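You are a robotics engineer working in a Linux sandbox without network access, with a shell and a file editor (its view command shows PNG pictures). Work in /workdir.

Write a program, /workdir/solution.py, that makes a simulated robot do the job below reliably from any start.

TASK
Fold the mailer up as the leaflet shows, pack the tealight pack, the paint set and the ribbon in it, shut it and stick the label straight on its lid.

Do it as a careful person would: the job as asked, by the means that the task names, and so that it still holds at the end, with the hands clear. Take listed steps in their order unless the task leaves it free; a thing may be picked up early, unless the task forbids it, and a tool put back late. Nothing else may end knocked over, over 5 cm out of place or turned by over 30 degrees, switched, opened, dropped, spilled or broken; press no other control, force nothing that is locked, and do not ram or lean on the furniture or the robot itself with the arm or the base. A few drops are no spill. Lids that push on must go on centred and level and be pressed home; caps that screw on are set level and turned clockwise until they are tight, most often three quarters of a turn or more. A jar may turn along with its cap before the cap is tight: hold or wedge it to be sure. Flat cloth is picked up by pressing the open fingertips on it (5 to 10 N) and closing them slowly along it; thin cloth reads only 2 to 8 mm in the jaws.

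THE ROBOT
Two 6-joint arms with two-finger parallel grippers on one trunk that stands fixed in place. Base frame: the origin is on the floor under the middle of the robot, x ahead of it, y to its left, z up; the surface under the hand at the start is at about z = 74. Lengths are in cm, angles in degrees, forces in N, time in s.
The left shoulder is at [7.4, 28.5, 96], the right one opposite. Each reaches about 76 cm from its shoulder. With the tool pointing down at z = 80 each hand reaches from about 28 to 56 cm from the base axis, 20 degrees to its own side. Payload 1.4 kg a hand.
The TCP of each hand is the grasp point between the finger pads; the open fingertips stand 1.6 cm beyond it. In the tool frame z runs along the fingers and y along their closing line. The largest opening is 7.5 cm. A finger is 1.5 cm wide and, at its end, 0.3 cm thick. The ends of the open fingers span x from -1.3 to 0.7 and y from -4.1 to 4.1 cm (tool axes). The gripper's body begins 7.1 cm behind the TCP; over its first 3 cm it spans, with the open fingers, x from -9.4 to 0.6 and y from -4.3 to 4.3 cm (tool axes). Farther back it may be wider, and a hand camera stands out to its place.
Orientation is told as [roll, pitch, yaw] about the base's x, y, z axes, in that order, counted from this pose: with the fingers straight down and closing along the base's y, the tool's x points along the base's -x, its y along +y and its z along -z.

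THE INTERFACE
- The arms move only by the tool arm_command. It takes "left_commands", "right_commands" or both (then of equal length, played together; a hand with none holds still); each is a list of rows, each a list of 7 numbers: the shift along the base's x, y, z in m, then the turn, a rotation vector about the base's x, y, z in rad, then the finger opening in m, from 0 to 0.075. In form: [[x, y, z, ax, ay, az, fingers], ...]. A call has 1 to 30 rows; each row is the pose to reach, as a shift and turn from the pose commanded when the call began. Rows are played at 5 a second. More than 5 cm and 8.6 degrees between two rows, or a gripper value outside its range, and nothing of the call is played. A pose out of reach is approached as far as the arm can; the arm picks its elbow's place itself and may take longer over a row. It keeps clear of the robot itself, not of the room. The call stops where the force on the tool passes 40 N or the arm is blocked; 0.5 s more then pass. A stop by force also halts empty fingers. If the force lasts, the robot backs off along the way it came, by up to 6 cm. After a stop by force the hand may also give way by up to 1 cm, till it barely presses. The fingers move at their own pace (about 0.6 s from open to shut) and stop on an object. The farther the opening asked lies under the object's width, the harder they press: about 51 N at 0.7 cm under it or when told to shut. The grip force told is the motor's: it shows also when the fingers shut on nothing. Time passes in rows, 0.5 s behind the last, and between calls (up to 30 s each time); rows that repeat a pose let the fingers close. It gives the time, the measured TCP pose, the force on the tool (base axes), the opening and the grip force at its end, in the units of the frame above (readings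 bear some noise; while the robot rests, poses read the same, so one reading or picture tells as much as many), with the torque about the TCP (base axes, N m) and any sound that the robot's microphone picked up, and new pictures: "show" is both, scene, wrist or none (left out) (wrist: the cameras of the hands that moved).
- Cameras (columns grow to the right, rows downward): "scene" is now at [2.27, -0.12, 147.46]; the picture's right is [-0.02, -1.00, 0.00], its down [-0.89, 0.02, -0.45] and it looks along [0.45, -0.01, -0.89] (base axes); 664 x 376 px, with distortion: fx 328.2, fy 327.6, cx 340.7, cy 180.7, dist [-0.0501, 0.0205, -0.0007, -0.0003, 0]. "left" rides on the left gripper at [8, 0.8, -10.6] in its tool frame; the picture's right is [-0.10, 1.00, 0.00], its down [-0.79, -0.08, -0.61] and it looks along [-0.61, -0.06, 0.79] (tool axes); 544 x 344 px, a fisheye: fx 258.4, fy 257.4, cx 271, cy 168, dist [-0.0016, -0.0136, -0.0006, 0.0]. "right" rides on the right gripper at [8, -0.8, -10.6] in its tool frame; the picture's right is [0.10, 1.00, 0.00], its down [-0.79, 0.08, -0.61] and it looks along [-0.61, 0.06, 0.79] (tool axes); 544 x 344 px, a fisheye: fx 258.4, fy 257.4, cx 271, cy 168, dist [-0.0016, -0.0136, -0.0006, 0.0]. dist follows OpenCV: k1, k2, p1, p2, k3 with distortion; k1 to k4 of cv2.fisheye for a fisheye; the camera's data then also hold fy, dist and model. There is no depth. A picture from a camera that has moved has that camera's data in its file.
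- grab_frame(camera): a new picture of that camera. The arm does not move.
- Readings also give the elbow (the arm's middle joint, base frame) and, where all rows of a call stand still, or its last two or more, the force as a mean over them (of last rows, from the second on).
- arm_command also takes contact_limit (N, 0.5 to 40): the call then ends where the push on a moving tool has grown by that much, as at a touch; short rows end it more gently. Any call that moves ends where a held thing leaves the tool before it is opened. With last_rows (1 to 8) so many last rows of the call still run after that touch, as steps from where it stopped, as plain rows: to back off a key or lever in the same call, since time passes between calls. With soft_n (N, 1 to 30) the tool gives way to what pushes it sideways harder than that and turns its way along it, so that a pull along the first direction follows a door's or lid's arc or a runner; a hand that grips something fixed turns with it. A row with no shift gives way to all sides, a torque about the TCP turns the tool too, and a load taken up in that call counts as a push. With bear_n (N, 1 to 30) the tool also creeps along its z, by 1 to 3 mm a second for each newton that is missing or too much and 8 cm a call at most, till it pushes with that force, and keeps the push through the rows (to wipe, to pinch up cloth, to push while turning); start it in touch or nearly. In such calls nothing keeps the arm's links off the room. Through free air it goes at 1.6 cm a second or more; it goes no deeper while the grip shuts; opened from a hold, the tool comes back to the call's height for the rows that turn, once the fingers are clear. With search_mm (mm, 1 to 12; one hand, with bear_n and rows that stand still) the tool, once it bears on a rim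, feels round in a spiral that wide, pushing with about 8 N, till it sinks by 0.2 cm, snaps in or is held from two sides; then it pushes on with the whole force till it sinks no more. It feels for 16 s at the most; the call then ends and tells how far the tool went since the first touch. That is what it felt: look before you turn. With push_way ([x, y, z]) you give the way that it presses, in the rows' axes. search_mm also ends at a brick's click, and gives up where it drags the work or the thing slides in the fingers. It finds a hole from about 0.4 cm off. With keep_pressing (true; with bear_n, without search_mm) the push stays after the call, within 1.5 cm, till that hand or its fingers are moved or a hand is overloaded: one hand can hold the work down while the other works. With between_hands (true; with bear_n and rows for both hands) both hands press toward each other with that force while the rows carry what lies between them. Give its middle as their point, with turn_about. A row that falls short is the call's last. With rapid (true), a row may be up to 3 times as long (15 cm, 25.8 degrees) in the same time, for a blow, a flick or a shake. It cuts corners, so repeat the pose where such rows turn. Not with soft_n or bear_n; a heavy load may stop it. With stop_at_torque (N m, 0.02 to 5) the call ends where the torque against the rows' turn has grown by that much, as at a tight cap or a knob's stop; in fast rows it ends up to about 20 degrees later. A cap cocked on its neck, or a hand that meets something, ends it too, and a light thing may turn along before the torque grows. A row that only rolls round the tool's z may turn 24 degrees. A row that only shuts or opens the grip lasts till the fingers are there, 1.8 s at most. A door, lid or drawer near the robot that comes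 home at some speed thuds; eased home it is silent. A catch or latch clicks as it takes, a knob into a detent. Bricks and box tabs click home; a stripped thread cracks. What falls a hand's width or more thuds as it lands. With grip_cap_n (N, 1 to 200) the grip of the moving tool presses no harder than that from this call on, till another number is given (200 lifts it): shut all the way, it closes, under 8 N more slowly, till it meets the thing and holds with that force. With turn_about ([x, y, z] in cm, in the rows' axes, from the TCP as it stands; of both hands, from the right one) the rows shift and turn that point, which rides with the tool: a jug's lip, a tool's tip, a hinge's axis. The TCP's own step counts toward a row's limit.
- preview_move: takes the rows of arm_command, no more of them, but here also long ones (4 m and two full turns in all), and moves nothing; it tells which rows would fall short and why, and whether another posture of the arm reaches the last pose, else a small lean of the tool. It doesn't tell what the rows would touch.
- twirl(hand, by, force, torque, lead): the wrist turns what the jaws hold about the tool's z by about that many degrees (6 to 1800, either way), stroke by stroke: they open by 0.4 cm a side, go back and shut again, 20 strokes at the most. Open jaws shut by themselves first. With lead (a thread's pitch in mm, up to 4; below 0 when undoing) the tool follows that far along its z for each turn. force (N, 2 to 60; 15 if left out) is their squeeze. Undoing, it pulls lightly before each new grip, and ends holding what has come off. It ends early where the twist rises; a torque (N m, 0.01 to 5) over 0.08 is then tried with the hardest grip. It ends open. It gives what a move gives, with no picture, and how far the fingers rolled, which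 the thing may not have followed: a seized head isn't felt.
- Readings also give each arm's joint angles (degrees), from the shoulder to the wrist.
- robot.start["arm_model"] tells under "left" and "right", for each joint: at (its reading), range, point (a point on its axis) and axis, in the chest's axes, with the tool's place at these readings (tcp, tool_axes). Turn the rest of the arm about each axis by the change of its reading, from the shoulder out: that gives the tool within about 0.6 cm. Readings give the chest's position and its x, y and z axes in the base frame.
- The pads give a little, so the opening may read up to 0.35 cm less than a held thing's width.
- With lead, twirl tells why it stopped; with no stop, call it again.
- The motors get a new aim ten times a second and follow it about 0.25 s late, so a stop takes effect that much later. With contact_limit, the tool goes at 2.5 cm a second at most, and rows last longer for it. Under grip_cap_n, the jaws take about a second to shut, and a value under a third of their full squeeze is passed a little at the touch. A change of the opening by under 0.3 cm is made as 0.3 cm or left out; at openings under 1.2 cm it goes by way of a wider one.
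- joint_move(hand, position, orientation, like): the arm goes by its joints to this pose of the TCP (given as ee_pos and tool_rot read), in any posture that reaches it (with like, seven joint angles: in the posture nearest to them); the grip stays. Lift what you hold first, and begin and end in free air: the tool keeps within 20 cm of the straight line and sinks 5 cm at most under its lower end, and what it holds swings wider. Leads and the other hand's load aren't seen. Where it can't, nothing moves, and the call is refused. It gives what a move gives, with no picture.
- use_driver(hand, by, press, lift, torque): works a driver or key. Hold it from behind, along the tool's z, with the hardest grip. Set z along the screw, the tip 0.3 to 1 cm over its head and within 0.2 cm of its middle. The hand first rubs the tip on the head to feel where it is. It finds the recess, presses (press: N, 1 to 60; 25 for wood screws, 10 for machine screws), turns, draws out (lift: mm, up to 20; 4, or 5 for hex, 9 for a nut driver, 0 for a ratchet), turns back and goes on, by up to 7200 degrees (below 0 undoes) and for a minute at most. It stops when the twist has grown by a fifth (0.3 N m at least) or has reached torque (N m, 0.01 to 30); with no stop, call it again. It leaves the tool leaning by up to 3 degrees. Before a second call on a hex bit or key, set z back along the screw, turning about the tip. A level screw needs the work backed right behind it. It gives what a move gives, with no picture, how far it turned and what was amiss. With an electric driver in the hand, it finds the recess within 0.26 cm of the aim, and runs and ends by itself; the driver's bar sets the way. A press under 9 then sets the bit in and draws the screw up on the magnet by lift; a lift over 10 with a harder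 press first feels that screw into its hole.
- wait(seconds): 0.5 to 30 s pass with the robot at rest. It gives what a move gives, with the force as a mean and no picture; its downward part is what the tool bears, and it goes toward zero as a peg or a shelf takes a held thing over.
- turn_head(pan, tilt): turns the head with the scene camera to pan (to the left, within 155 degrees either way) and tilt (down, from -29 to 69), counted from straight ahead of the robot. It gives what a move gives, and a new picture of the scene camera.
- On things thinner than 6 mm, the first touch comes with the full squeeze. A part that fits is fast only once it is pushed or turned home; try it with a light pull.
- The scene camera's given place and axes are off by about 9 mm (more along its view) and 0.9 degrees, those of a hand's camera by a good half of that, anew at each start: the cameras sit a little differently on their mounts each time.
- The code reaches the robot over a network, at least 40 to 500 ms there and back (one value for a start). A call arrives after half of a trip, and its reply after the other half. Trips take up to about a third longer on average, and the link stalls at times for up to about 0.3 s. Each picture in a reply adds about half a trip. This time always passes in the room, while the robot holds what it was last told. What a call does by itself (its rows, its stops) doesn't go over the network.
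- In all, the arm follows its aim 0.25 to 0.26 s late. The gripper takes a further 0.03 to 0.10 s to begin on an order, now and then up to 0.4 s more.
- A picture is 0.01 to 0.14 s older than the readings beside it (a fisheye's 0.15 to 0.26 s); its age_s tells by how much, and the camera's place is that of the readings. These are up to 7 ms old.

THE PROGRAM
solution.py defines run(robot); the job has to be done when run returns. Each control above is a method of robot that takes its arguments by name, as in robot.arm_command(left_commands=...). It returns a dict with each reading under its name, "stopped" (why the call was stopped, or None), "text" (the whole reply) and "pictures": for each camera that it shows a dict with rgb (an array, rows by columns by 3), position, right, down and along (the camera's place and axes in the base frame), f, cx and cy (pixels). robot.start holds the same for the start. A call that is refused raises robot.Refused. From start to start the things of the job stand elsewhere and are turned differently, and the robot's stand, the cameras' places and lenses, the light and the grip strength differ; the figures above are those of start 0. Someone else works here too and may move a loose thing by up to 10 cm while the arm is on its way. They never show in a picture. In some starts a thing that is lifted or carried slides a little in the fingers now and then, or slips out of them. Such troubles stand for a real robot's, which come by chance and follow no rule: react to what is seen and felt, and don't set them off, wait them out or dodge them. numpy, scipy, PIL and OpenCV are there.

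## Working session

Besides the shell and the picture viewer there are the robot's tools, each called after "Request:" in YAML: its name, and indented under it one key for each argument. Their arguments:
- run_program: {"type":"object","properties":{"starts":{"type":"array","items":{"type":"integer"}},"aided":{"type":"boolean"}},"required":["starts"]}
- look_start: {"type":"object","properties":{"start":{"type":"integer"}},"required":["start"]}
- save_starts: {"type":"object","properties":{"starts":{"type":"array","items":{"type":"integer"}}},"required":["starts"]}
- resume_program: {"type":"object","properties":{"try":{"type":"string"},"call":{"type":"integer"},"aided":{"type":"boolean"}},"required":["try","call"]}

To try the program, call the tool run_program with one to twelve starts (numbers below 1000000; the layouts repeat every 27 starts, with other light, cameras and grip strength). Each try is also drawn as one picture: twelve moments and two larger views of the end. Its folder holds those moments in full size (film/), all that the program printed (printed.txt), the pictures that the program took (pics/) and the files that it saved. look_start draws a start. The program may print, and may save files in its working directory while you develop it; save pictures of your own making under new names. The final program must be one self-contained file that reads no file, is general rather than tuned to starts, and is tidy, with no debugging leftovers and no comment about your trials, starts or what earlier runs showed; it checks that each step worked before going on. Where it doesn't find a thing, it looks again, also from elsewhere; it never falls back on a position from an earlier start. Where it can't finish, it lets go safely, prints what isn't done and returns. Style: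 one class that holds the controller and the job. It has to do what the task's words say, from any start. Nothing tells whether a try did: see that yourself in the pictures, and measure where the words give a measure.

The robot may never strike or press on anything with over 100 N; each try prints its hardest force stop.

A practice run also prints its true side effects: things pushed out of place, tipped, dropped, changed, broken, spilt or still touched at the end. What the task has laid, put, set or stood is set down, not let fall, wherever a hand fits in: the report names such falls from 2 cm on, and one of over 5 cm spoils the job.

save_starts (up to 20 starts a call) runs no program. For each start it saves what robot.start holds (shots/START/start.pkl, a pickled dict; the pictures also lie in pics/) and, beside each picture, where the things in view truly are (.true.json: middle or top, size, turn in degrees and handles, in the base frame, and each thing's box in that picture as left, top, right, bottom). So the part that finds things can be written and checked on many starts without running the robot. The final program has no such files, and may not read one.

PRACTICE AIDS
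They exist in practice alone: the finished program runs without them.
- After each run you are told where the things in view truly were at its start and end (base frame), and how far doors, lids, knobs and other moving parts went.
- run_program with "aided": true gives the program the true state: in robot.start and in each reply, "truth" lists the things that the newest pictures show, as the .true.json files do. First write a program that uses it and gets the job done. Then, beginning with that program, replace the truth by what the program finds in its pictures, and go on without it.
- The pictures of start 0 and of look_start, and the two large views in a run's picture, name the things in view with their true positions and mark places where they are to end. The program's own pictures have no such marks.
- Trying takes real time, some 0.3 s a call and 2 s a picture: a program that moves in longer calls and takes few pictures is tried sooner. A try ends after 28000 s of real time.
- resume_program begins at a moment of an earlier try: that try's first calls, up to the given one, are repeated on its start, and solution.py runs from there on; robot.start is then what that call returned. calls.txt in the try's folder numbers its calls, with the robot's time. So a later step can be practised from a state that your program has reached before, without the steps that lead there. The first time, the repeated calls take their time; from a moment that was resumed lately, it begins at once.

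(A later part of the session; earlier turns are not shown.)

```bash
cd /workdir && cat dev.py
```

```text
import pickle, os, time
from PIL import Image
np.set_printoptions(suppress=True, linewidth=170, precision=2)
SHORT = {'front wall':'F','back wall':'B','lid':'L','tuck flap':'T','left front ear':'lfe','right front ear':'rfe','left back ear':'lbe','right back ear':'rbe','left outer wall':'lo','right outer wall':'ro','left wall top':'lt','right wall top':'rt','left inner wall':'li','right inner wall':'ri','left lid wing':'lw','right lid wing':'rw'}
class Counted:
    def __init__(s, robot, n=0): s._r = robot; s.n = n; s.start = robot.start; s.Refused = robot.Refused; s.truth = robot.start.get('truth')
    def __getattr__(s, name):
        f = getattr(s._r, name)
        def call(**k):
            o = f(**k)
            s.n += 1
            if o.get('truth'): s.truth = o['truth']
            return o
        return call
class Dev(Job):
    shots = 0; show = HANDS
    def __init__(s, robot, state=None):
        if state is None: super().__init__(Counted(robot))
        else:
            st = pickle.load(open(state, 'rb')); s.__dict__.update(st['job']); s.robot = Counted(robot, st['n']); s.reply = robot.start
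            for a in s.arms.values(): a.push = np.r_[a.push, 0, 0, 0][:6]; a.bias = getattr(a, 'bias', np.zeros(6)); n = s.make_arm(a.hand); a.points, a.axes = n.points, n.axes
    def save(s, name):
        pickle.dump(dict(n=s.robot.n, job={k: v for k, v in s.__dict__.items() if k not in ('robot', 'reply', 'dbg')}), open(name + '.pkl', 'wb'))
        print('CHECKPOINT', name, 'call', s.robot.n, 't', s.reply['time_s'])
    def local(s, p): return (np.asarray(p) - [s.box[0], s.box[1], TABLE]) @ turn([0, 0, s.box[2]])
    def tell(s, tag=''):
        T = {t['name']: t for t in s.robot.truth or []}
        out = ' '.join(f"{SHORT[n[7:]]}={t['now']:.0f}" for n, t in sorted(T.items()) if n[7:] in SHORT and abs(t['now']) > 0.5)
        m = T.get('mailer', {})
        hands = ' '.join(f"{h[0].upper()}{s.local(s.where(h)[0]).round(2).tolist()} F{np.array(s.reply[h + '_wrist_force']).round().astype(int).tolist()} g{s.reply[h + '_grip_width']:.1f}".replace(', ', ',') for h in s.show)
        snd = [l for l in s.reply['text'].split('\n') if 'sound' in l or 'click' in l or 'thud' in l or 'heard' in l]
        print(f"[{s.robot.n}] {tag}: {out} | {' '.join(map(str, [*m.get('centre', []), m.get('yaw'), m.get('tilt')]))} | {hands}", *snd)
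    def snap(s, tag, *names):
        for name in names or ('scene',):
            c = s.look(name); s.shots += 1
            pickle.dump((c, s.box, s.robot.truth, {h: (s.read_joints(h), s.where(h), s.reply[h + '_grip_width']) for h in HANDS}), open(f'snap_{s.robot.n:03d}_{s.shots:03d}_{tag}_{name}.pkl', 'wb'))
        s.tell(tag)
        return c
    def R(s, roll=0, pitch=0, yaw=0): return turn([0, 0, s.box[2] + yaw]) @ turn([0, pitch, 0]) @ turn([roll, 0, 0]) @ DOWN
    def park(s, *hands):
        s.move(step=4, **{h: dict(tip=[30, 42 * SIDE[h], 96], rot=rpy(0, 0, 0)) for h in hands})
    def survey(s):
        s.park(*HANDS)
        s.reply = s.robot.turn_head(pan=0, tilt=60)
        scene = s.camera('scene', s.reply); s.box = s.find_blank(scene); views = {}
        for h in HANDS:
            views[h] = []; sd = SIDE[h]
            for tip, rot in s.survey_poses(h):
                s.move(step=3.5, rest=2, show='wrist', **{h: dict(tip=tip, rot=rot)})
                views[h].append(s.camera(h, s.reply))
            s.park(h)
        print('calibrated', s.calibrate(scene, views), s.box, [len(f) for f in s.dbg[1].values()], abs(s.dbg[0].fun).max())
    def F(s, z, x):
        z = np.array(z, float) / np.linalg.norm(z); x = np.array(x, float) - z * (z @ x); x /= np.linalg.norm(x)
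        return turn([0, 0, s.box[2]]) @ np.array([x, np.cross(z, x), z]).T
    def ang(s, key):
        return next((t['now'] for t in s.robot.truth if SHORT.get(t['name'][7:]) == key), None)
    def V(s, v): return turn([0, 0, s.box[2]]) @ np.array(v, float)
    def W(s, tip, force, point, torque=(0, 0, 0)):
        f = s.V(force); return np.r_[f, np.cross(s.at(point) - tip, f) + s.V(torque)]
    def servo(s, hand, gain=.8):
        a = s.arms[hand]; a.bias = np.clip(a.bias + gain * (a.q - s.read_joints(hand)), -8, 8)
def sin(a): return np.sin(np.radians(a))
def cos(a): return np.cos(np.radians(a))

def run(robot):
    try: exp(robot)
    except Exception:
        import traceback; print(traceback.format_exc()[-700:])
    print('\n' * 3000)


UP = np.array([0, 0, 1.])
class Fold(Dev):
    def locate(s):
        P, Q = [], []
        for t in s.robot.truth:
            k = SHORT.get(t['name'][7:])
            if k in ('F', 'B', 'lo', 'ro'): P.append([*PANELS[k][1]]); Q.append(t['pivot'][:2])
            if t['name'] == 'mailer': P.append([0, 0]); Q.append(t['centre'][:2]); yaw = t['yaw'] + 90
        ax = [np.degrees(np.arctan2(t['axis'][1], t['axis'][0])) - np.degrees(np.arctan2(-PANELS[SHORT[t['name'][7:]]][2][0], PANELS[SHORT[t['name'][7:]]][2][1]))
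              for t in s.robot.truth if SHORT.get(t['name'][7:]) in ('F', 'B', 'lo', 'ro', 'L', 'lt', 'rt')]
        yaw = np.mean([(a + 180) % 360 - 180 for a in ax]) if ax else s.box[2]
        s.box = np.r_[(np.array(Q) - np.array(P) @ turn([0, 0, yaw])[:2, :2].T).mean(0), yaw]
        s.angles = {**getattr(s, 'angles', {}), **{SHORT[t['name'][7:]]: t['now'] for t in s.robot.truth if t['name'][7:] in SHORT}}
    def crease(s, name, hand, station):
        _, c, d, corners = PANELS[name]; d = np.array([*d, 0.]); along = np.array([0, -SIDE[hand], 0.]) if d[0] else np.array([1., 0, 0])
        c = np.array([*c, CARD / 2]); width = (np.array(corners) @ d[:2]).max() - c @ d
        return c + abs(along) * station, d, along, width
    def straddle_pose(s, name, hand, station, lean, a, back=.5, extra=0, dz=0, P=0, M=0, H=0, **k):
        c, d, l, w = s.crease(name, hand, station)
        p, m = d * cos(a) + UP * sin(a), UP * cos(a) - d * sin(a); R = s.F(-m * cos(lean) + l * sin(lean), -l); A = c - d * back + UP * (CARD / 2 + dz)
        tip = s.at(A + p * (w + back + extra) / 2) - .65 * R[:, 0]
        return dict(tip=tip, rot=R, push=s.W(tip, -H * d - P * UP, A, M * np.cross(d, UP)), **k)
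    def straddle(s, name, hand, station, lean, top, back=.5, P=15, M=15, cap=7, steps=None):
        pose = lambda a, **k: s.straddle_pose(name, hand, station, lean, a, back, **k)
        gap = s.crease(name, hand, station)[3] + back; extra = min(7.5 - gap, 1.0); a0 = -np.degrees(CARD / (gap + extra))
        mv = lambda path, **k: s.move(**{hand: path}, **k)
        mv([pose(a0, extra=extra, dz=8, grip=gap + extra), pose(a0, extra=extra, dz=1.2)]); s.settle(hand)
        mv([pose(a0, extra=extra, dz=-.25, step=.7), pose(a0, extra=extra, P=P)]); s.tell('press')
        mv({**pose(a0, P=P), 'grip': 0}, rest=5, grip_cap_n=cap); s.tell('shut')
        for part in steps or [range(3, top + 1, 5)]:
            mv([pose(a, P=P, M=M * min(1, (a + 3) / 12), H=3) for a in part]); s.tell('a%d' % part[-1])
        mv([pose(part[-1], P=5, grip=7.5, rows=2), pose(part[-1], dz=.5)], rest=2); mv(pose(part[-1], dz=5)); s.snap('lifted', hand)
    def pinch_pose(s, name, hand, station, lean, a, r=3, off=0, P=0, M=0, **k):
        c, d, l, w = s.crease(name, hand, station)
        p, m = d * cos(a) + UP * sin(a), UP * cos(a) - d * sin(a); tip = s.at(c + p * (w - r) + m * off)
        return dict(tip=tip, rot=s.F(-p * cos(lean) + l * sin(lean), -l), push=s.W(tip, -P * UP, c, M * np.cross(d, UP)), **k)
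    def lean(s, hand, yaw, out, back):
        sd = SIDE[hand]
        return turn([0, 0, s.box[2]]) @ turn([-sd * out, -back, 0]) @ turn([0, 0, -sd * yaw]) @ DOWN
    def poke(s, name, u, v, angles, rot, gap=.9, force=0, **k):
        p = s.folded(name, [(u, v, -gap), (u, v, 1 - gap)], angles)
        return dict(tip=s.at(p[0]), rot=rot, push=s.V(force * (p[1] - p[0])), **k)
    def rolled(s, hand, w, angle):
        T = turn(s.V([-SIDE[hand] * angle, 0, 0])); c = s.at([0, 14.6 * SIDE[hand], 0])
        return {**w, 'tip': c + T @ (w['tip'] - c), 'rot': T @ w['rot']}
    def fork(s, hand, b, push=1):
        sd = SIDE[hand]; I = lambda *v: np.interp(b, [25, 60, 90, 120, 150], v)
        d = I(9.3, 9.3, 9.3, 8.5, 7.5); R = s.lean(hand, I(10, 40, 70, 95, 120), I(70, 66, 62, 60, 60), I(15, 10, 0, 0, 0)); g = I(7.5, 6, 4.5, 4, 3.5)
        w = s.poke('L', 5.62 + d, 6.3 * sd, {'B': b}, R, gap=I(1.3, 1, .5, .3, .3), force=push * .6 * (.406 * b + 7) / d, grip=g)
        w['tip'] = w['tip'] - sd * R[:, 1] * g / 2 - .5 * R[:, 0]
        return w
    def lidpush(s, hand, b, push=1):
        sd = SIDE[hand]; I = lambda *v: np.interp(b, [35, 60, 90, 120, 150], v)
        d = I(9.3, 9.3, 9.3, 8, 6.5); R = s.lean(hand, 0, I(70, 70, 66, 55, 42), I(12, 5, 0, 0, 5))
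        return s.poke('L', 5.62 + d, I(7, 7, 6.5, 6, 6) * sd, {'B': b}, R, gap=I(1.3, 1, .8, .5, .3), force=push * .6 * (.406 * b + 7) / d, grip=0)
    def roller(s, hand, o, ti, out, back=22, g=0, r=4, gap=.4, f=1, u=-.5):
        sd = SIDE[hand]; p = hand[0]; R = s.lean(hand, 0, out, back)
        w = s.poke(p + 'i', u, sd * (16.83 + r), {p + 'o': o, p + 't': ti / 2, p + 'i': ti / 2}, R, gap=gap, force=f, grip=g)
        w['tip'] = w['tip'] + sd * R[:, 1] * (g / 2)
        return w
    def earpush(s, hand, e, B, o, g=0, f=0, r=3.2, n=3.5, gap=.7):
        sd = SIDE[hand]; R = s.lean(hand, *o)
        w = s.poke(hand[0] + 'be', 5.62 + r, sd * (9.45 + n), {'B': B, hand[0] + 'be': e}, R, gap=gap, force=f, grip=g)
        w['tip'] = w['tip'] + sd * R[:, 1] * (g / 2)
        return w
    def wallpush(s, hand, b, f=0, d=5.3):
        sd = SIDE[hand]; I = lambda *v: np.interp(b, [60, 90, 120, 150, 165], v)
        R = s.lean(hand, 0, I(60, 58, 50, 35, 25), I(15, 12, 10, 5, 0))
        return s.poke('B', 5.62 + d, 6 * sd, {'B': b}, R, gap=I(1, .8, .5, .3, .2), force=f, grip=0)
    def backear(s, hand, e, f=0, B=88):
        sd = SIDE[hand]; p = hand[0]; I = lambda *v: np.interp(e, [-55, -25, 5, 35, 65, 90, 115, 140, 165], v)
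        R = s.lean(hand, I(0, 0, -10, -15, -20, -20, 0, 40, 62), I(55, 55, 52, 48, 48, 46, 34, 20, 20), I(0, 0, 0, 3, 14, 27, 34, 37, 37))
        return s.poke(p + 'be', 5.62 + np.interp(e, [0, 50, 100, 165], [.9, 1.8, 1.6, 1.2]), sd * (9.45 + 3.6), {'B': B, p + 'be': e}, R, gap=np.interp(e, [-30, 60, 150], [1.2, .9, .6]), force=f, grip=0)
    def ear1(s, hand, e, f=0):
        sd = SIDE[hand]; p = hand[0]; I = lambda *v: np.interp(e, [-25, 5, 50, 90], v)
        R = s.lean(hand, I(0, -10, -15, -15), I(55, 52, 52, 56), I(0, 0, 3, 8))
        return s.poke(p + 'be', 5.62 + I(1.1, 1.2, 1.8, 2.4), sd * (9.45 + 3.8), {'B': 89, p + 'be': e}, R, gap=I(1.2, 1.1, 1, .9), force=f, grip=0)
    def ear2(s, hand, e, f=0):
        sd = SIDE[hand]; p = hand[0]; I = lambda *v: np.interp(e, [20, 60, 90, 120, 150, 170], v)
        R = s.lean(hand, 100, I(30, 28, 25, 22, 20, 20), I(28, 25, 22, 22, 22, 22))
        return s.poke(p + 'be', 5.62 + I(3.4, 3.4, 3.2, 2.8, 2.2, 2), sd * (9.45 + 3.8), {'B': I(88, 88, 86, 82, 79, 78), p + 'be': e}, R, gap=I(1.5, 1.7, 1.6, 1.0, .5, .4), force=f, grip=0)
    def wall_hold(s, hand, z=2.2, P=0, g=0, box=None, **k):
        yaw = 0 if box is None else box[2] - s.box[2]
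        return dict(tip=s.at([0, 9.47 * SIDE[hand], z], box), rot=turn([0, 0, yaw]) @ s.lean(hand, 0, 0, 22), grip=g, push=[0, 0, -P], **k)
    def tipped(s, hand, w, angle):
        T = turn(s.V([-SIDE[hand] * angle, 0, 0])); c = s.at([0, 9.97 * SIDE[hand], 0])
        return {**w, 'tip': c + T @ (w['tip'] - c), 'rot': T @ w['rot']}
    def frontear(s, hand, e, f=0):
        sd = SIDE[hand]; p = hand[0]
        return s.poke(p + 'fe', -8.62, sd * 12.95, {'F': 90, p + 'fe': e}, s.lean(hand, 90, 25, 0), gap=np.interp(e, [90, 150], [.9, .5]), force=f, grip=0)
    def rl(s, hand, o, ti, ou, g, gap, f, r=4.3): return {**s.roller(hand, o, ti, ou, g=g, gap=gap, f=f, r=r), 'step': 1.2}
def out(w, d, **k): return {**w, 'tip': w['tip'] - d * w['rot'][:, 2], 'push': [0, 0, 0], **k}
KEYS = ((45, 25, 45, 0, .8, .8), (70, 40, 35, 0, .6, 1.2), (88, 55, 25, 2, .4, 1.6), (90, 80, 20, 6, .3, 2), (90, 105, 15, 5.8, .3, 2), (90, 130, 10, 4.6, .3, 1))
class Pack(Fold):
    def thing(s, name): return next(t for t in s.robot.truth if t['name'] == name)
    def pack(s, name, c, yaw, width, v, tilt):
        c = np.array([c[0], c[1], 75.4]); d = c[:2] - [6, -30]; opts = []
        for y in ([yaw, yaw + 180] if yaw is not None else [atan(d[1], d[0])]):
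            for back in range(26, 52, 4):
                for side in (0, -8, 8):
                    R = turn([0, 0, y]) @ turn([side, 0, 0]) @ turn([0, -back, 0]) @ DOWN; tip = c - .4 * turn([0, 0, y])[:, 0]
                    if min(s.margin('right', tip, R), s.margin('right', tip + 4 * UP, R)) > 1: opts.append((back / 2 + abs(side) + abs((y + 180) % 360 - 180) / 100, back, tip, R))
        _, back, tip, R = min(opts, key=lambda o: o[0]); g = min(width + 2.4, 7.5)
        R2 = s.lean('right', 0, tilt, min(back, 34)); put = s.at([0, v, CARD + .4 + width / 2 * sin(abs(tilt))])
        gate = dict(tip=s.at([-5, -24, 11]), rot=s.lean('right', 0, 0, 26)); high = dict(tip=tip + 9 * UP - 3 * np.r_[d, 0] / np.linalg.norm(d), rot=R)
        s.move(step=3.5, right=[gate, dict(high, grip=g, free=1), dict(tip=tip + 3.5 * UP)], rest=2); s.settle('right'); s.snap('over', 'right')
        s.move(right=dict(tip=tip, step=1.5)); s.move(right=dict(grip=0), rest=5, grip_cap_n=12); s.tell('shut')
        s.move(step=3, right=[dict(tip=tip + 4 * UP), high, dict(gate, free=1), dict(tip=s.at([-2, v * .6, 9.5]), rot=R2), dict(tip=s.at([0, v * .7, 8]))], rest=2); s.settle('right'); s.snap('in', 'right')
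        s.move(right=[dict(tip=put + 2 * UP - s.V([0, .08 * v, 0]), step=1.5), dict(tip=put, step=1, push=[0, 0, -1])], rest=2); s.tell('down'); s.move(right=dict(grip=width + .6, push=[0, 0, 0]), rest=3, grip_cap_n=200); s.tell('open')
        s.move(right=[dict(tip=put - 3 * R2[:, 2]), dict(tip=s.at([-3, v * .6, 11]))], rest=2); s.snap('out', 'right'); t = s.thing(name); print(name, s.local(t['centre']), t['yaw'] - s.box[2], t['tilt'])
        s.move(step=3.5, right=gate)
    def drive(s, hand, goal, tolerance=.5, **k):
        s.move(**{hand: goal}, **k); way = np.array(goal['push'][:3]) / np.linalg.norm(goal['push'][:3]); arm = s.arms[hand]
        for n in range(5):
            miss = (goal['tip'] - s.where(hand)[0]) @ way; print('   miss %.1f' % miss, end='')
            if miss < tolerance: return True
            s.move(**{hand: dict(push=arm.push[:3] + way * min(1.3 * miss, 2.5))})
    def sideways(s, hand, out, back):
        return turn(s.V([0, -back, 0])) @ s.lean(hand, 90, out, 0)
    def top_hold(s, hand, L, g=0, push=(0, 0, 0)):
        return dict(tip=s.at(s.folded('L', [21.6, SIDE[hand] * 4, 0], {'B': 90, 'L': L})), rot=s.sideways(hand, 38, L), grip=g, push=s.V(push))
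    def wing(s, hand, L, w, g, f=1, r=3.9, at=17.3):
        sd = SIDE[hand]; p = hand[0] + 'w'; R = turn([0, 0, sd * np.interp(w, [45, 150], [15, 0])]) @ s.sideways(hand, 66 if hand == 'right' else 58, L)
        k = s.poke(p, at, sd * (8.62 + r), {'B': 90, 'L': L, p: w}, R, gap=np.interp(w, [0, 90, 150, 180], [.9, .6, .4, .15]), force=f * np.interp(w, [0, 15, 125], [0, 3, 4]), grip=g)
        k['tip'] = k['tip'] + sd * R[:, 1] * g / 2
        return k
    def tuck(s, hand, L, T, back, g=None, f=1, r=4.2, gap=.3, press=0):
        A = {'B': 90, 'L': L, 'T': T}; c = np.array([cos(back), 0, sin(back)]); n = np.array([cos(L), 0, sin(L)])
        k = s.poke('T', 22.95 + r, 0, A, s.sideways(hand, 35, back), gap=gap, force=f * np.interp(T, [0, 15, 45, 60], [0, 7, 7, 5.5]))
        if g is None: g = (.2 + (s.folded('L', [15, 0, 0], A) - s.local(k['tip'])) @ n) / (c @ n)
        return {**k, 'tip': k['tip'] + s.V(c) * g / 2, 'grip': g}
    def lid_press(s, hand, L, back, g, f, d=7):
        k = s.poke('L', 11.93 + d, 0, {'B': 90, 'L': L}, s.sideways(hand, 35, back), gap=.2, force=f, grip=g)
        return {**k, 'tip': k['tip'] - s.V([cos(back), 0, sin(back)]) * g / 2}
WING = ((-20, 2), (25, 3), (50, 5), (75, 6.5), (100, 6.3), (125, 4.8))
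```

```bash
cd /workdir && cat exp.py; echo ------; cat exp_lid.py; echo -----; cat dry.py; cat off.py; cat o.sh; cat out.sh
```

```text
def exp(robot):
    j = Pack(robot, '/workdir/st/behindT.pkl'); j.show = ['left']
    side = lambda h, w, d, **k: dict(w, tip=w['tip'] + j.V([0, d * SIDE[h], 0]), **k)
    def release(h, L): j.move(**{h: [j.wing(h, L, 125, 4.4, 0), j.wing(h, L, 100, 6, 0), j.wing(h, L, 60, 6.5, 0), side(h, j.wing(h, L, 60, 6.5, 0), 3)]})
    for T in (20, 45, 75, 100): j.drive('left', j.tuck('left', 30, T, 0, 5.8)); j.tell('T%d' % T)
    for T in (115, 130): j.drive('left', {**j.tuck('left', 30, T, 0), 'push': [0, 0, -8]}, rest=2); j.tell('V%d' % T)
    j.move(left=j.tuck('left', 30, 130, 0, f=0), rest=2); j.tell('V'); j.save('vee')
    release('right', 30); j.snap('released', 'right')
    for L in (45, 55, 62, 68): j.move(left=j.tuck('left', L, 130, L - 30, f=0), rest=2); j.tell('L%d' % L)
    j.snap('in', 'scene', 'right'); j.save('tucked')
    for L, b, g, f in ((70, 20, 6, 2), (75, 5, 7.5, 4), (85, 5, 7.5, 6), (90, 5, 7.5, 10)): j.move(left=j.lid_press('left', L, b, g, f), rest=2); j.tell('P%d' % L)
    w = j.lid_press('left', 90, 5, 7.5, 0); j.move(left=[w, out(w, 12)], rest=5); j.snap('off', 'scene', 'right'); j.save('shut')
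------
def exp(robot):
    j = Pack(robot, '/workdir/st/packed.pkl'); j.show = HANDS
    side = lambda h, w, d, **k: dict(w, tip=w['tip'] + j.V([0, d * SIDE[h], 0]), **k)
    def release(h, L): j.move(**{h: [j.wing(h, L, 125, 4.4, 0), j.wing(h, L, 100, 6, 0), j.wing(h, L, 60, 6.5, 0), side(h, j.wing(h, L, 60, 6.5, 0), 3)]})
    for h, o in (HANDS, HANDS[::-1]):
        w = j.top_hold(o, -8 if h == 'left' else 5, 7); r = j.wing(h, 5, -20, 2, 0)
        j.move(**{o: [side(o, w, 13, free=1), w]}); j.move(**{o: [j.top_hold(o, 5, 5), j.top_hold(o, 5, push=(0, 0, -5))]}, rest=3, grip_cap_n=200); j.tell('top')
        if h == 'right':
            w = j.top_hold(h, 5, 7); j.move(**{h: w}, rest=2); j.move(**{h: side(h, w, 13)})
        j.move(**{h: [side(h, r, 6, free=h == 'left'), r]})
        for w, g in WING[1:]: j.drive(h, j.wing(h, 5, w, g)); j.tell('w%d' % w)
        j.move(**{h: j.wing(h, 5, 180, 0, f=0, r=2.4)}, rest=3); j.tell('squeezed')
        if h == 'left': release(h, 5); j.tell('released')
    H = lambda L, P=4, **k: {**j.wing('right', L, 180, 0, f=0, r=2.4), 'push': [0, 0, -P], **k}
    w = j.top_hold('left', 5, 6); t = j.tuck('left', 30, -20, 0, 5.8, 0)
    j.move(right=H(5), left=w, rest=2); j.move(left=side('left', w, 8)); j.move(right=[H(30), {}], left=[side('left', t, 12), t]); j.tell('behind T'); j.save('behindT')
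    for T in (20, 45, 75, 105): j.drive('left', j.tuck('left', 30, T, 0, 5.8)); j.tell('T%d' % T)
    j.move(left=j.tuck('left', 30, 118, 0, f=0), rest=2); j.tell('V'); j.save('vee')
    release('right', 30); j.snap('released', 'right')
    for L in (45, 55, 62, 68): j.move(left=j.tuck('left', L, 118, L - 30, f=0), rest=2); j.tell('L%d' % L)
    j.snap('in', 'scene', 'right'); j.save('tucked')
    for L, b, g, f in ((70, 20, 6, 2), (75, 5, 7.5, 4), (85, 5, 7.5, 6), (90, 5, 7.5, 10)): j.move(left=j.lid_press('left', L, b, g, f), rest=2); j.tell('P%d' % L)
    w = j.lid_press('left', 90, 5, 7.5, 0); j.move(left=[w, out(w, 12)], rest=5); j.snap('off', 'scene', 'right'); j.save('shut')
-----
"""Dry run of exp.py on an ideal robot without physics."""
import sys,builtins
from off import *
class Dry:
    Refused=Exception
    def __init__(s,n=5):
        s.start=dict(pickle.load(open(f'/workdir/shots/{n}/start.pkl','rb'))); s.start['truth']=[]; s.pose=None; s.t=0
    def arm_command(s,**k):
        r=dict(s.start,stopped=None,text='')
        for h in HANDS:
            a=J[0].arms[h]; t,R=Job.fk(a,a.q)[:2]; r[h+'_ee_pos']=t; e=Rotation.from_matrix(R@DOWN).as_euler('xyz',degrees=True); r[h+'_tool_rot']=e; r[h+'_grip_width']=a.grip
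            s.t+=len(k.get(h+'_commands',[]))*.1
        return r
    def grab_frame(s,camera): return s.start
J=[]; _i=Dev.__init__
def init(s,*a): _i(s,*a); J.append(s)
Dev.__init__=init; Dev.snap=Dev.tell=Dev.save=lambda *a,**k:None; Fold.locate=lambda s:None; Dev.ang=lambda s,k:getattr(s,'angles',{}).get(k,60)
Pack.thing=lambda s,n:dict(centre=[0,0,0],yaw=0,tilt=0)
exec(open('/workdir/exp.py').read())
r=Dry(); exp(r); print('dry ok, calls',J[0].robot.n)
import pickle,sys,types
src=open('/workdir/core.py').read()+open('/workdir/dev.py').read()
exec(src)
class FakeRobot:
    Refused=Exception
    def __init__(s,start): s.start=start
def offline(state="st/cal5.pkl",start=5):
    return Pack(FakeRobot(pickle.load(open(f'/workdir/shots/{start}/start.pkl','rb'))),state)
#!/bin/sh
./out.sh 400 | sed -E 's/[lr](fe|be|o|t|i)=-?[0-9]+ //g; s/B=(89|90) //; s/F=(89|90) //'
#!/bin/sh
R=$(ls -d runs/* | tail -1); echo $R; grep . $R/printed.txt | sed -E "s/[lr](fe|be|w|o|t|i)=-?1 //g" | cut -c1-${1:-260}
```

```bash
cd /workdir && cat exp_ear.py; echo ------; cat exp_left.py; echo ------; cat exp_roll.py; echo -----; cat exp_side.py; echo; ./o.sh; cat geo.py; cat snaps.py
```

```text
KEYS = ((45, 25, 45, 0, .8, .8), (70, 40, 35, 0, .6, 1.2), (88, 55, 25, 2, .4, 1.6), (90, 80, 20, 6, .3, 2), (90, 105, 15, 5.8, .3, 2), (90, 130, 10, 4.2, .3, 1), (90, 155, 5, 2.6, .2, 0), (90, 180, 0, 0, .15, 0))
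def exp(robot):
    j = Fold(robot, '/workdir/st/B2.pkl'); j.show = ['right']; j.locate()
    hold = lambda a, **k: j.pinch_pose('F', 'left', 6, 30, a, **k)
    out = lambda w, d: {**w, 'tip': w['tip'] - d * w['rot'][:, 2], 'push': [0, 0, 0]}
    e1 = lambda e, f=0: j.ear1('right', e, f); e2 = lambda e, f=0: j.ear2('right', e, f)
    w = {**e1(-25), 'tip': j.at([10.8, -13, 1.5])}; j.move(right=[out(w, 8), w] + [e1(e, .5 + e / 70) for e in (-20, 5, 25, 45, 65, 85)], rest=2); j.tell('e1')
    j.move(right=[e1(60), e1(30), out(e1(25), 9)]); j.snap('e1 off')
    j.move(right=[out(e2(20), 9), e2(20)]); j.snap('e2 in')
    for part in ((40, 60, 75, 90), (105, 120), (135, 150), (170,)):
        j.move(right=[e2(e, 1 + e / 70) for e in part], rest=2); j.snap('ear%d' % part[-1])
    j.move(right=[e2(e) for e in (150, 130, 110, 90, 70)] + [out(e2(70), 8)]); j.snap('ear', 'scene')
    j.move(right=[out(j.lidpush('right', 55), 14), j.lidpush('right', 55, 0)] + [j.lidpush('right', b) for b in (70, 85, 95)], rest=2); j.tell('push')
    j.move(right=[j.lidpush('right', b, 0) for b in (80, 65)] + [out(j.lidpush('right', 65), 10)]); j.snap('restored')
    j.locate(); j.save('ears3')
    rl = lambda o, ti, ou, g, gap, f: {**j.roller('right', o, ti, ou, g=g, gap=gap, f=f), 'step': 1.2}
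    w = j.roller('right', 20, 12, 50, gap=1, f=0)
    j.move(left=[j.rolled('left', hold(82, M=8), a) for a in (8, 16)], right=[{**out(w, 10), 'tip': j.at([-3, -30, 16]), 'free': 1}, out(w, 7)]); j.tell('lift')
    j.move(right=w); j.move(left=[j.rolled('left', hold(86, M=15), 8), hold(90, P=12, M=20)]); j.tell('down'); j.show = HANDS
    for k in KEYS:
        j.move(right=rl(*k), rest=2, grip_cap_n=200); (j.snap if k[1] in (130, 180) else j.tell)('r%d_%d' % k[:2])
    j.save('squeezed')
    j.move(right=dict(grip=4, push=[0, 0, 0]), rest=3); j.snap('open', 'right'); j.move(right=out({**j.roller('right', 90, 180, 0), 'grip': 4}, 10)); j.snap('end', 'scene', 'right'); j.locate(); j.save('side1')
------
def exp(robot):
    j = Fold(robot, '/workdir/st/sq1.pkl'); j.locate()
    j.move(right=j.wall_hold('right', 1, g=3)); j.move(right=j.wall_hold('right', g=3)); j.settle('right'); j.move(right=j.wall_hold('right'), rest=2)
    w = j.pinch_pose('F', 'left', 6, 30, 90, grip=2.5); j.move(left=[w, out(w, 8)]); j.snap('swapped')
    new = np.array([40.5, -5, 0]); j.move(right=[j.wall_hold('right', 2.8), j.wall_hold('right', 2.8, box=new), j.wall_hold('right', P=10, box=new)], rest=2); j.box = new; j.snap('moved'); j.locate(); print(j.box)
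    fe = lambda e, f=0: j.frontear('left', e, f); j.show = ['left']
    j.move(left=[out(fe(-25), 9), fe(-25)]); j.tell('fe in')
    for part in (range(0, 91, 15), range(105, 171, 13)): j.move(left=[fe(e, 1 + e / 70) for e in part], rest=2); j.snap('fe')
    j.move(left=[fe(e) for e in (150, 130, 110, 90, 70)] + [out(fe(70), 9)]); j.snap('fe off'); j.locate()
    e1 = lambda e, f=0: j.ear1('left', e, f); e2 = lambda e, f=0: j.ear2('left', e, f)
    w = {**e1(-25), 'tip': j.at([10.8, 13, 1.5])}; j.move(left=[{**out(w, 10), 'tip': j.at([3, 22, 12])}, out(w, 8), w] + [e1(e, .5 + e / 70) for e in (-20, 5, 25, 45, 65, 85)], rest=2); j.snap('e1')
    j.move(left=[e1(60), e1(30), out(e1(25), 9), out(e2(20), 9), e2(20)]); j.tell('e2 in')
    for part in ((40, 60, 75, 90), (105, 120), (135, 150)):
        j.move(left=[e2(e, 1 + e / 70) for e in part], rest=2); j.snap('ear%d' % part[-1])
    j.move(left=[e2(e) for e in (130, 110, 90, 70)] + [out(e2(70), 8)]); j.snap('ear', 'scene'); j.locate(); j.save('lears')
    w = j.roller('left', 20, 12, 50, gap=1, f=0)
    j.move(right=[j.tipped('right', j.wall_hold('right', P=3), a) for a in (7, 14)], left=[{**out(w, 10), 'tip': j.at([-3, 30, 16])}, out(w, 7)]); j.snap('lift')
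    j.move(left=w); j.move(right=[j.tipped('right', j.wall_hold('right', P=5), 7), j.wall_hold('right', P=10)]); j.tell('down')
    for k in KEYS: j.move(left=j.rl('left', *k), rest=1, grip_cap_n=200); j.tell('r%d_%d' % k[:2])
    j.move(left=[j.wall_hold('left', 2.2, 3, g=3.8), j.wall_hold('left', 1.2, 3, g=3.8)], rest=2); j.tell('low')
    j.move(left=j.wall_hold('left', 1.2, 2), rest=4); j.tell('squeeze'); j.move(left=j.wall_hold('left', 1.2, 0, g=3), rest=2); j.snap('open'); j.locate(); j.save('box')
------
def exp(robot):
    j = Fold(robot, '/workdir/st/B.pkl'); j.show = ['right']; j.locate()
    j.box = np.array([41.3, -.3, -1.5])
    hold = lambda a, **k: j.pinch_pose('F', 'left', 6, 30, a, **k)
    out = lambda w, d: {**w, 'tip': w['tip'] - d * w['rot'][:, 2], 'push': [0, 0, 0]}
    def ear(e, f=0):
        I = lambda *v: np.interp(e, [-5, 30, 60, 90, 115, 160], v)
        return j.poke('rbe', 5.62 + I(4, 3.6, 3, 2.4, 2.2, 2.2), -9.45 - 3.8, {'B': 80, 'rbe': e}, j.lean('right', I(128, 122, 120, 120, 125, 128), I(44, 36, 28, 22, 22, 28), I(30, 24, 16, 8, 8, 10)), gap=I(1.2, 1, .8, .7, .6, .5), force=f)
    j.move(right=[{**out(ear(-20), 9), 'free': 1}, ear(-20)]); j.snap('before')
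    for part in (range(0, 61, 15), (75, 90), (105, 120), (135, 150)):
        j.move(right=[ear(e, .5 + e / 70) for e in part], rest=2); j.snap('ear%d' % part[-1])
    j.move(right=[ear(120), ear(95), ear(70), out(ear(70), 10)]); j.snap('ear', 'scene')
    j.locate(); j.save('ears')
    w = j.roller('right', 20, 12, 50, gap=1, f=0)
    j.move(left=[j.rolled('left', hold(82, M=8), a) for a in (8, 16)], right=[{**out(w, 10), 'tip': j.at([-3, -30, 16]), 'free': 1}, out(w, 7)]); j.tell('lift')
    j.move(right=w); j.tell('under')
    j.move(left=[j.rolled('left', hold(86, M=15), 8), hold(90, P=12, M=20)]); j.tell('down')
    for o, ti, ou, g, gap, f in ((45, 25, 45, 0, .8, .8), (70, 40, 35, 0, .6, 1.2), (88, 55, 25, 2, .4, 1.6), (90, 80, 20, 6, .3, 2), (90, 105, 15, 5.8, .3, 2), (90, 130, 10, 4.2, .3, 1), (90, 155, 5, 2.6, .2, 0), (90, 180, 0, 0, .15, 0)):
        j.move(right=j.roller('right', o, ti, ou, g=g, gap=gap, f=f, step=1.5) if 0 else {**j.roller('right', o, ti, ou, g=g, gap=gap, f=f), 'step': 1.2}, rest=2); (j.snap if ti in (25, 55, 130, 180) else j.tell)('r%d_%d' % (o, ti))
    j.save('squeezed')
    j.move(right=dict(grip=4), rest=3); j.snap('open', 'right'); j.move(right=out({**j.roller('right', 90, 180, 0), 'grip': 4}, 10)); j.snap('end', 'scene', 'right', 'left')
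-----
KEYS = ((45, 25, 45, 0, .8, .8), (70, 40, 35, 0, .6, 1.2), (88, 55, 25, 2, .4, 1.6), (90, 80, 20, 6, .3, 2), (90, 105, 15, 5.8, .3, 2), (90, 130, 10, 4.2, .3, 1), (90, 155, 5, 2.6, .2, 0), (90, 180, 0, 0, .15, 0))
def exp(robot):
    j = Fold(robot, '/workdir/st/ears.pkl'); j.show = ['right']; j.locate()
    hold = lambda a, **k: j.pinch_pose('F', 'left', 6, 30, a, **k)
    out = lambda w, d: {**w, 'tip': w['tip'] - d * w['rot'][:, 2], 'push': [0, 0, 0]}
    rl = lambda o, ti, ou, g, gap, f: {**j.roller('right', o, ti, ou, g=g, gap=gap, f=f), 'step': 1.2}
    w = j.roller('right', 20, 12, 50, gap=1, f=0)
    j.move(left=[j.rolled('left', hold(82, M=8), a) for a in (8, 16)], right=[{**out(w, 10), 'tip': j.at([-3, -30, 16]), 'free': 1}, out(w, 7)])
    j.move(right=w); j.move(left=[j.rolled('left', hold(86, M=15), 8), hold(90, P=12, M=20)]); j.tell('down')
    j.move(right=[rl(*k) for k in KEYS[:3]]); j.tell('up'); j.move(right=[rl(*KEYS[1]), rl(*KEYS[0]), rl(30, 15, 48, 0, 1.5, 0), out(rl(30, 15, 48, 0, 1.5, 0), 6)]); j.tell('rel')
    j.move(right=[out(j.lidpush('right', 50), 10), j.lidpush('right', 50, 0)] + [j.lidpush('right', b) for b in (70, 85, 95)], rest=2); j.tell('push')
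    j.move(right=[j.lidpush('right', b, 0) for b in (80, 60)] + [out(j.lidpush('right', 60), 10), out(rl(30, 15, 48, 0, 1.5, 0), 6), rl(30, 15, 48, 0, 1.5, 0)]); j.snap('restored')
    j.locate(); j.save('pre79')
    for k in KEYS:
        j.move(right=rl(*k), rest=2, grip_cap_n=200); (j.snap if k[1] in (55, 130, 180) else j.tell)('r%d_%d' % k[:2])
    j.move(right={**rl(*KEYS[-1]), 'push': [0, 0, -12]}, rest=3); j.snap('pressed')
    j.move(right=dict(grip=4, push=[0, 0, 0]), rest=3); j.snap('open', 'right'); j.move(right=out({**j.roller('right', 90, 180, 0), 'grip': 4}, 10)); j.snap('end', 'scene', 'right')

runs/050_start5
   miss -0.9[315] T20: B=91 lw=86 L=30 rw=172 T=28 | 40.7 -6.2 74.1 -93.0 0 | L[-0.52,0.43,18.15] F[4,0,2] g5.9
   miss -0.9[316] T45: B=91 lw=86 L=30 rw=172 T=55 | 40.7 -6.2 74.1 -93.0 0 | L[-1.0,0.48,16.45] F[3,-1,6] g6.0
   miss -0.3[317] T75: B=91 lw=86 L=30 rw=172 T=77 | 40.7 -6.2 74.1 -93.0 0 | L[-0.73,0.56,14.98] F[0,1,9] g6.0
   miss 0.7   miss 0.6   miss 0.4[320] T100: B=91 lw=86 L=30 rw=172 T=87 | 40.8 -6.2 74.1 -94.0 0 | L[-0.07,0.86,14.32] F[-4,3,10] g5.7
   miss 0.8   miss 0.7   miss 0.6   miss 0.6   miss 0.5[326] V115: B=91 lw=86 L=32 rw=172 T=97 | 41.0 -6.2 74.2 -94.0 0 | L[-0.76,0.6,13.17] F[-2,3,15] g4.8
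   miss 1.1   miss 1.1   miss 1.0   miss 1.0   miss 0.9[332] V130: B=91 lw=86 L=32 rw=172 T=105 | 41.0 -6.2 74.2 -95.0 0 | L[-0.33,0.74,13.03] F[-4,3,20] g4.2
[333] V: lw=86 L=32 rw=172 T=105 | 41.0 -6.1 74.1 -95.0 0 | L[-0.17,0.48,13.44] F[-2,4,8] g4.2
CHECKPOINT vee call 333 t 670.2
STOP stopped in row 2 (left hand): the held thing left the tool; the commanded pose is now the measured one
[336] released: B=91 lw=86 L=30 rw=103 T=104 | 41.5 -6.5 74.1 -95.0 0 | L[0.41,-0.02,13.89] F[1,1,1] g4.1
[337] L45: B=91 lw=87 L=37 rw=103 T=103 | 41.6 -6.5 74.1 -95.0 0 | L[-0.9,-0.06,13.24] F[1,0,3] g4.1
[338] L55: lw=88 L=45 rw=103 T=104 | 42.0 -6.9 74.1 -95.0 0 | L[-1.46,-0.36,12.13] F[0,0,3] g4.1
[339] L62: lw=88 L=51 rw=103 T=104 | 42.3 -7.0 74.1 -95.0 0 | L[-1.8,-0.41,11.09] F[-1,1,2] g4.1
[340] L68: lw=88 L=56 rw=103 T=102 | 42.7 -7.1 74.1 -95.0 0 | L[-1.95,-0.49,10.4] F[-1,1,2] g4.1
[342] in: B=91 lw=88 L=56 rw=103 T=102 | 42.7 -7.1 74.1 -95.0 0 | L[-1.95,-0.49,10.4] F[-1,1,2] g4.1
CHECKPOINT tucked call 342 t 681.1
[343] P70: B=91 lw=88 L=63 rw=103 T=64 | 42.1 -6.7 74.1 -93.0 0 | L[-4.15,0.01,9.74] F[-1,2,1] g6.0
[344] P75: B=91 lw=89 L=73 rw=103 T=62 | 41.3 -6.2 74.1 -91.0 0 | L[-6.0,0.77,8.99] F[-1,0,2] g7.5
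[345] P85: B=91 lw=89 L=78 rw=104 T=62 | 41.3 -6.2 74.1 -91.0 0 | L[-6.24,0.77,8.19] F[-1,2,10] g7.5
[346] P90: B=91 lw=89 L=78 rw=104 T=62 | 41.3 -6.2 74.1 -91.0 0 | L[-6.22,0.91,7.95] F[-3,2,13] g7.5
[349] off: lw=89 L=45 rw=103 T=62 | 41.0 -5.9 74.1 -91.0 0 | L[-6.42,7.21,17.81] F[1,0,-1] g7.5
CHECKPOINT shut call 349 t 692.5
"""Offline gripper/panel geometry: clearances and drawings, all in the mailer frame."""
from off import *
from scipy.spatial import ConvexHull
FZ=[1.6,0,-2.4,-4.2,-5.2,-7.1]; FX=[-.5,-2,-4,-6,-8,-8]; FT=[.25,.55,1.35,2.1,2.4,2.6]
def boxv(x0,x1,y0,y1,z0,z1): return np.array([(x,y,z) for x in (x0,x1) for y in (y0,y1) for z in (z0,z1)],float)
def cyl(c,ax,r,h0,h1):
    ax=np.array(ax,float); a=np.cross(ax,[.3,.5,.8]); a/=np.linalg.norm(a); b=np.cross(ax,a)
    return np.array([np.array(c)+ax*h+r*(a*cos(t)+b*sin(t)) for h in (h0,h1) for t in range(0,360,45)])
def parts(hand,g):
    P={}
    for s,n in ((1,'f+'),(-1,'f-')):
        for k in range(5):
            P[n+str(k)]=np.array([(x,s*(g/2+t),FZ[i]) for i in (k,k+1) for x in (.65,FX[i]) for t in (0,FT[i])])
    P['body']=boxv(-9.4,.6,-4.3,4.3,-10.1,-7.1); P['rack']=boxv(-7,-1.5,-6.5,6.5,-9.6,-8)
    P['motor']=cyl([-4.4,0,0],[0,0,1],3.1,-27,-10); y=.8*SIDE[hand]
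    P['cam']=boxv(6.5,10.5,y-2,y+2,-13.5,-9.5); P['stalk']=boxv(-1.5,7,y-.6,y+.6,-13.2,-12)
    return {k:v-TIP for k,v in P.items()}
_c={}
def cloud(hand,g):
    key=(hand,round(g,1))
    if key not in _c:
        out=[];lab=[]
        for n,v in parts(hand,g).items():
            h=ConvexHull(v); st=.35 if n[0]=='f' and n[2] in '01' else .9
            for a,b,c in v[h.simplices]:
                k=int(max(np.linalg.norm(b-a),np.linalg.norm(c-a),np.linalg.norm(c-b))/st)+1
                p=[a+(b-a)*i/k+(c-a)*m/k for i in range(k+1) for m in range(k+1-i)]; out+=p; lab+=[n[:2] if n[0]=='f' else n]*len(p)
        out=np.array(out); _,i=np.unique((out/.15).round(),axis=0,return_index=True); _c[key]=out[i],np.array(lab)[i]
    return _c[key]
def frame(name,A):
    p=Job.folded(name,[(0,0,0),(1,0,0),(0,1,0),(0,0,1)],A); return p[0],(p[1:]-p[0]).T
def pdist(name,A,pts):
    o,R=frame(name,A); q=(pts-o)@R; c=np.array(PANELS[name][3],float); e=np.roll(c,-1,0)-c
    d=q[:,None,:2]-c; t=np.clip((d*e).sum(2)/(e*e).sum(1),0,1); D=np.linalg.norm(d-t[...,None]*e,axis=2).min(1)
    cr=d[...,0]*e[:,1]-d[...,1]*e[:,0]; D[(cr>=0).all(1)|(cr<=0).all(1)]=0
    w=abs(q[:,2])-CARD/2; return np.where(D>0,np.hypot(D,np.maximum(w,0)),w)
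def local(j,h): 
    return j.local(h['tip']),turn([0,0,-j.box[2]])@h['rot']
def clear(j,A,lim=1.0,**hands):
    out=[]; W={}
    for hand,h in hands.items():
        t,R=local(j,h); c,lab=cloud(hand,h.get('grip',0)); p=W[hand]=c@R.T+t; s=hand[0].upper()+f"m{j.margin(hand,h['tip'],h['rot']):.0f}"
        if p[:,2].min()<lim: s+=f" table:{lab[p[:,2].argmin()]}={p[:,2].min():.1f}"
        w=j.at(p); b=np.hypot(np.maximum(w[:,0]-15,0),np.maximum(w[:,2]-91,0)+np.maximum(84-w[:,2],0))
        if b.min()<3: s+=f" ROBOT:{lab[b.argmin()]}={b.min():.1f}"
        for n in PANELS:
            d=pdist(n,A,p)
            for l in sorted(set(lab[d<lim])): s+=f" {n}:{l}={d[lab==l].min():.1f}"
        out.append(s)
    if len(W)==2:
        from scipy.spatial import cKDTree
        out.append('hands=%.1f'%cKDTree(W['left']).query(W['right'][::3])[0].min())
    return ' | '.join(out)
def draw(j,A,az=-130,el=25,s=7,size=(380,300),**hands):
    V=np.array([[-sin(az),cos(az),0],[sin(el)*cos(az),sin(el)*sin(az),-cos(el)],[cos(el)*cos(az),cos(el)*sin(az),sin(el)]])
    im=np.full((size[1],size[0],3),255.);zb=np.full(im.shape[:2],-1e9); yy,xx=np.mgrid[:size[1],:size[0]]
    def face(p,col):
        q=(p-[0,0,9])@V.T; px=q[:,:2]*s+[size[0]/2,size[1]/2]; m=np.zeros(im.shape[:2],np.uint8); cv2.fillPoly(m,[px.round().astype(np.int32)],1)
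        n=np.cross(q[1]-q[0],q[2]-q[0]); n/=np.linalg.norm(n)+1e-12
        if abs(n[2])<.02: return
        z=q[0,2]-(n[0]*(xx-px[0,0])+n[1]*(yy-px[0,1]))/s/n[2]; k=(m>0)&(z>zb); zb[k]=z[k]; im[k]=np.array(col)*(.55+.45*abs(n@[.3,-.5,.81]))
        if len(p)>3:
            e=np.zeros_like(m); cv2.polylines(e,[px.round().astype(np.int32)],True,1); im[(e>0)&k]=60
    for n in PANELS: face(Job.folded(n,np.c_[PANELS[n][3],np.zeros(len(PANELS[n][3]))],A),(255,170,200))
    for hand,h in hands.items():
        t,R=local(j,h)
        for n,v in parts(hand,h.get('grip',0)).items():
            for tri in (v@R.T+t)[ConvexHull(v).simplices]: face(tri,(255,200,0) if n=='cam' else (90,120,220) if hand=='left' else (90,190,110))
    return im.astype(np.uint8)
def sheet(ims,cols=3):
    from mont import mont; mont(ims,'/workdir/view/a.png',cols)
import sys,glob,pickle
from core import *
from mont import mont
def lastrun(): return sorted(glob.glob('runs/*'))[-1]
def loadsn(pat='*',run=None): return [(f,pickle.load(open(f,'rb'))) for f in sorted(glob.glob((run or lastrun())+'/snap_'+pat+'.pkl'))]
def crop(c,box,half=95,size=440):
    if c.name!='scene': return cv2.resize(c.rgb[::-1,::-1],None,fx=size/344,fy=size/344,interpolation=cv2.INTER_CUBIC)
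    q=Job.project(c,np.array([box[0]+3,box[1],78.])); s=size/(2*half)
    M=np.array([[s,0,size*.79-s*q[0]],[0,s,size/2-s*q[1]]]); return cv2.warpAffine(c.rgb,M,(int(size*1.58),size),flags=cv2.INTER_CUBIC)
if __name__=='__main__':
    pat=sys.argv[1] if len(sys.argv)>1 else '*'; size=int(sys.argv[2]) if len(sys.argv)>2 else 300; cols=int(sys.argv[3]) if len(sys.argv)>3 else 3
    S=loadsn(pat,sys.argv[4] if len(sys.argv)>4 else None)
    mont([crop(d[0],d[1],size=size) for f,d in S],'view/a.png',cols,1,[f.split('snap_')[1][:-4] for f,d in S])
```

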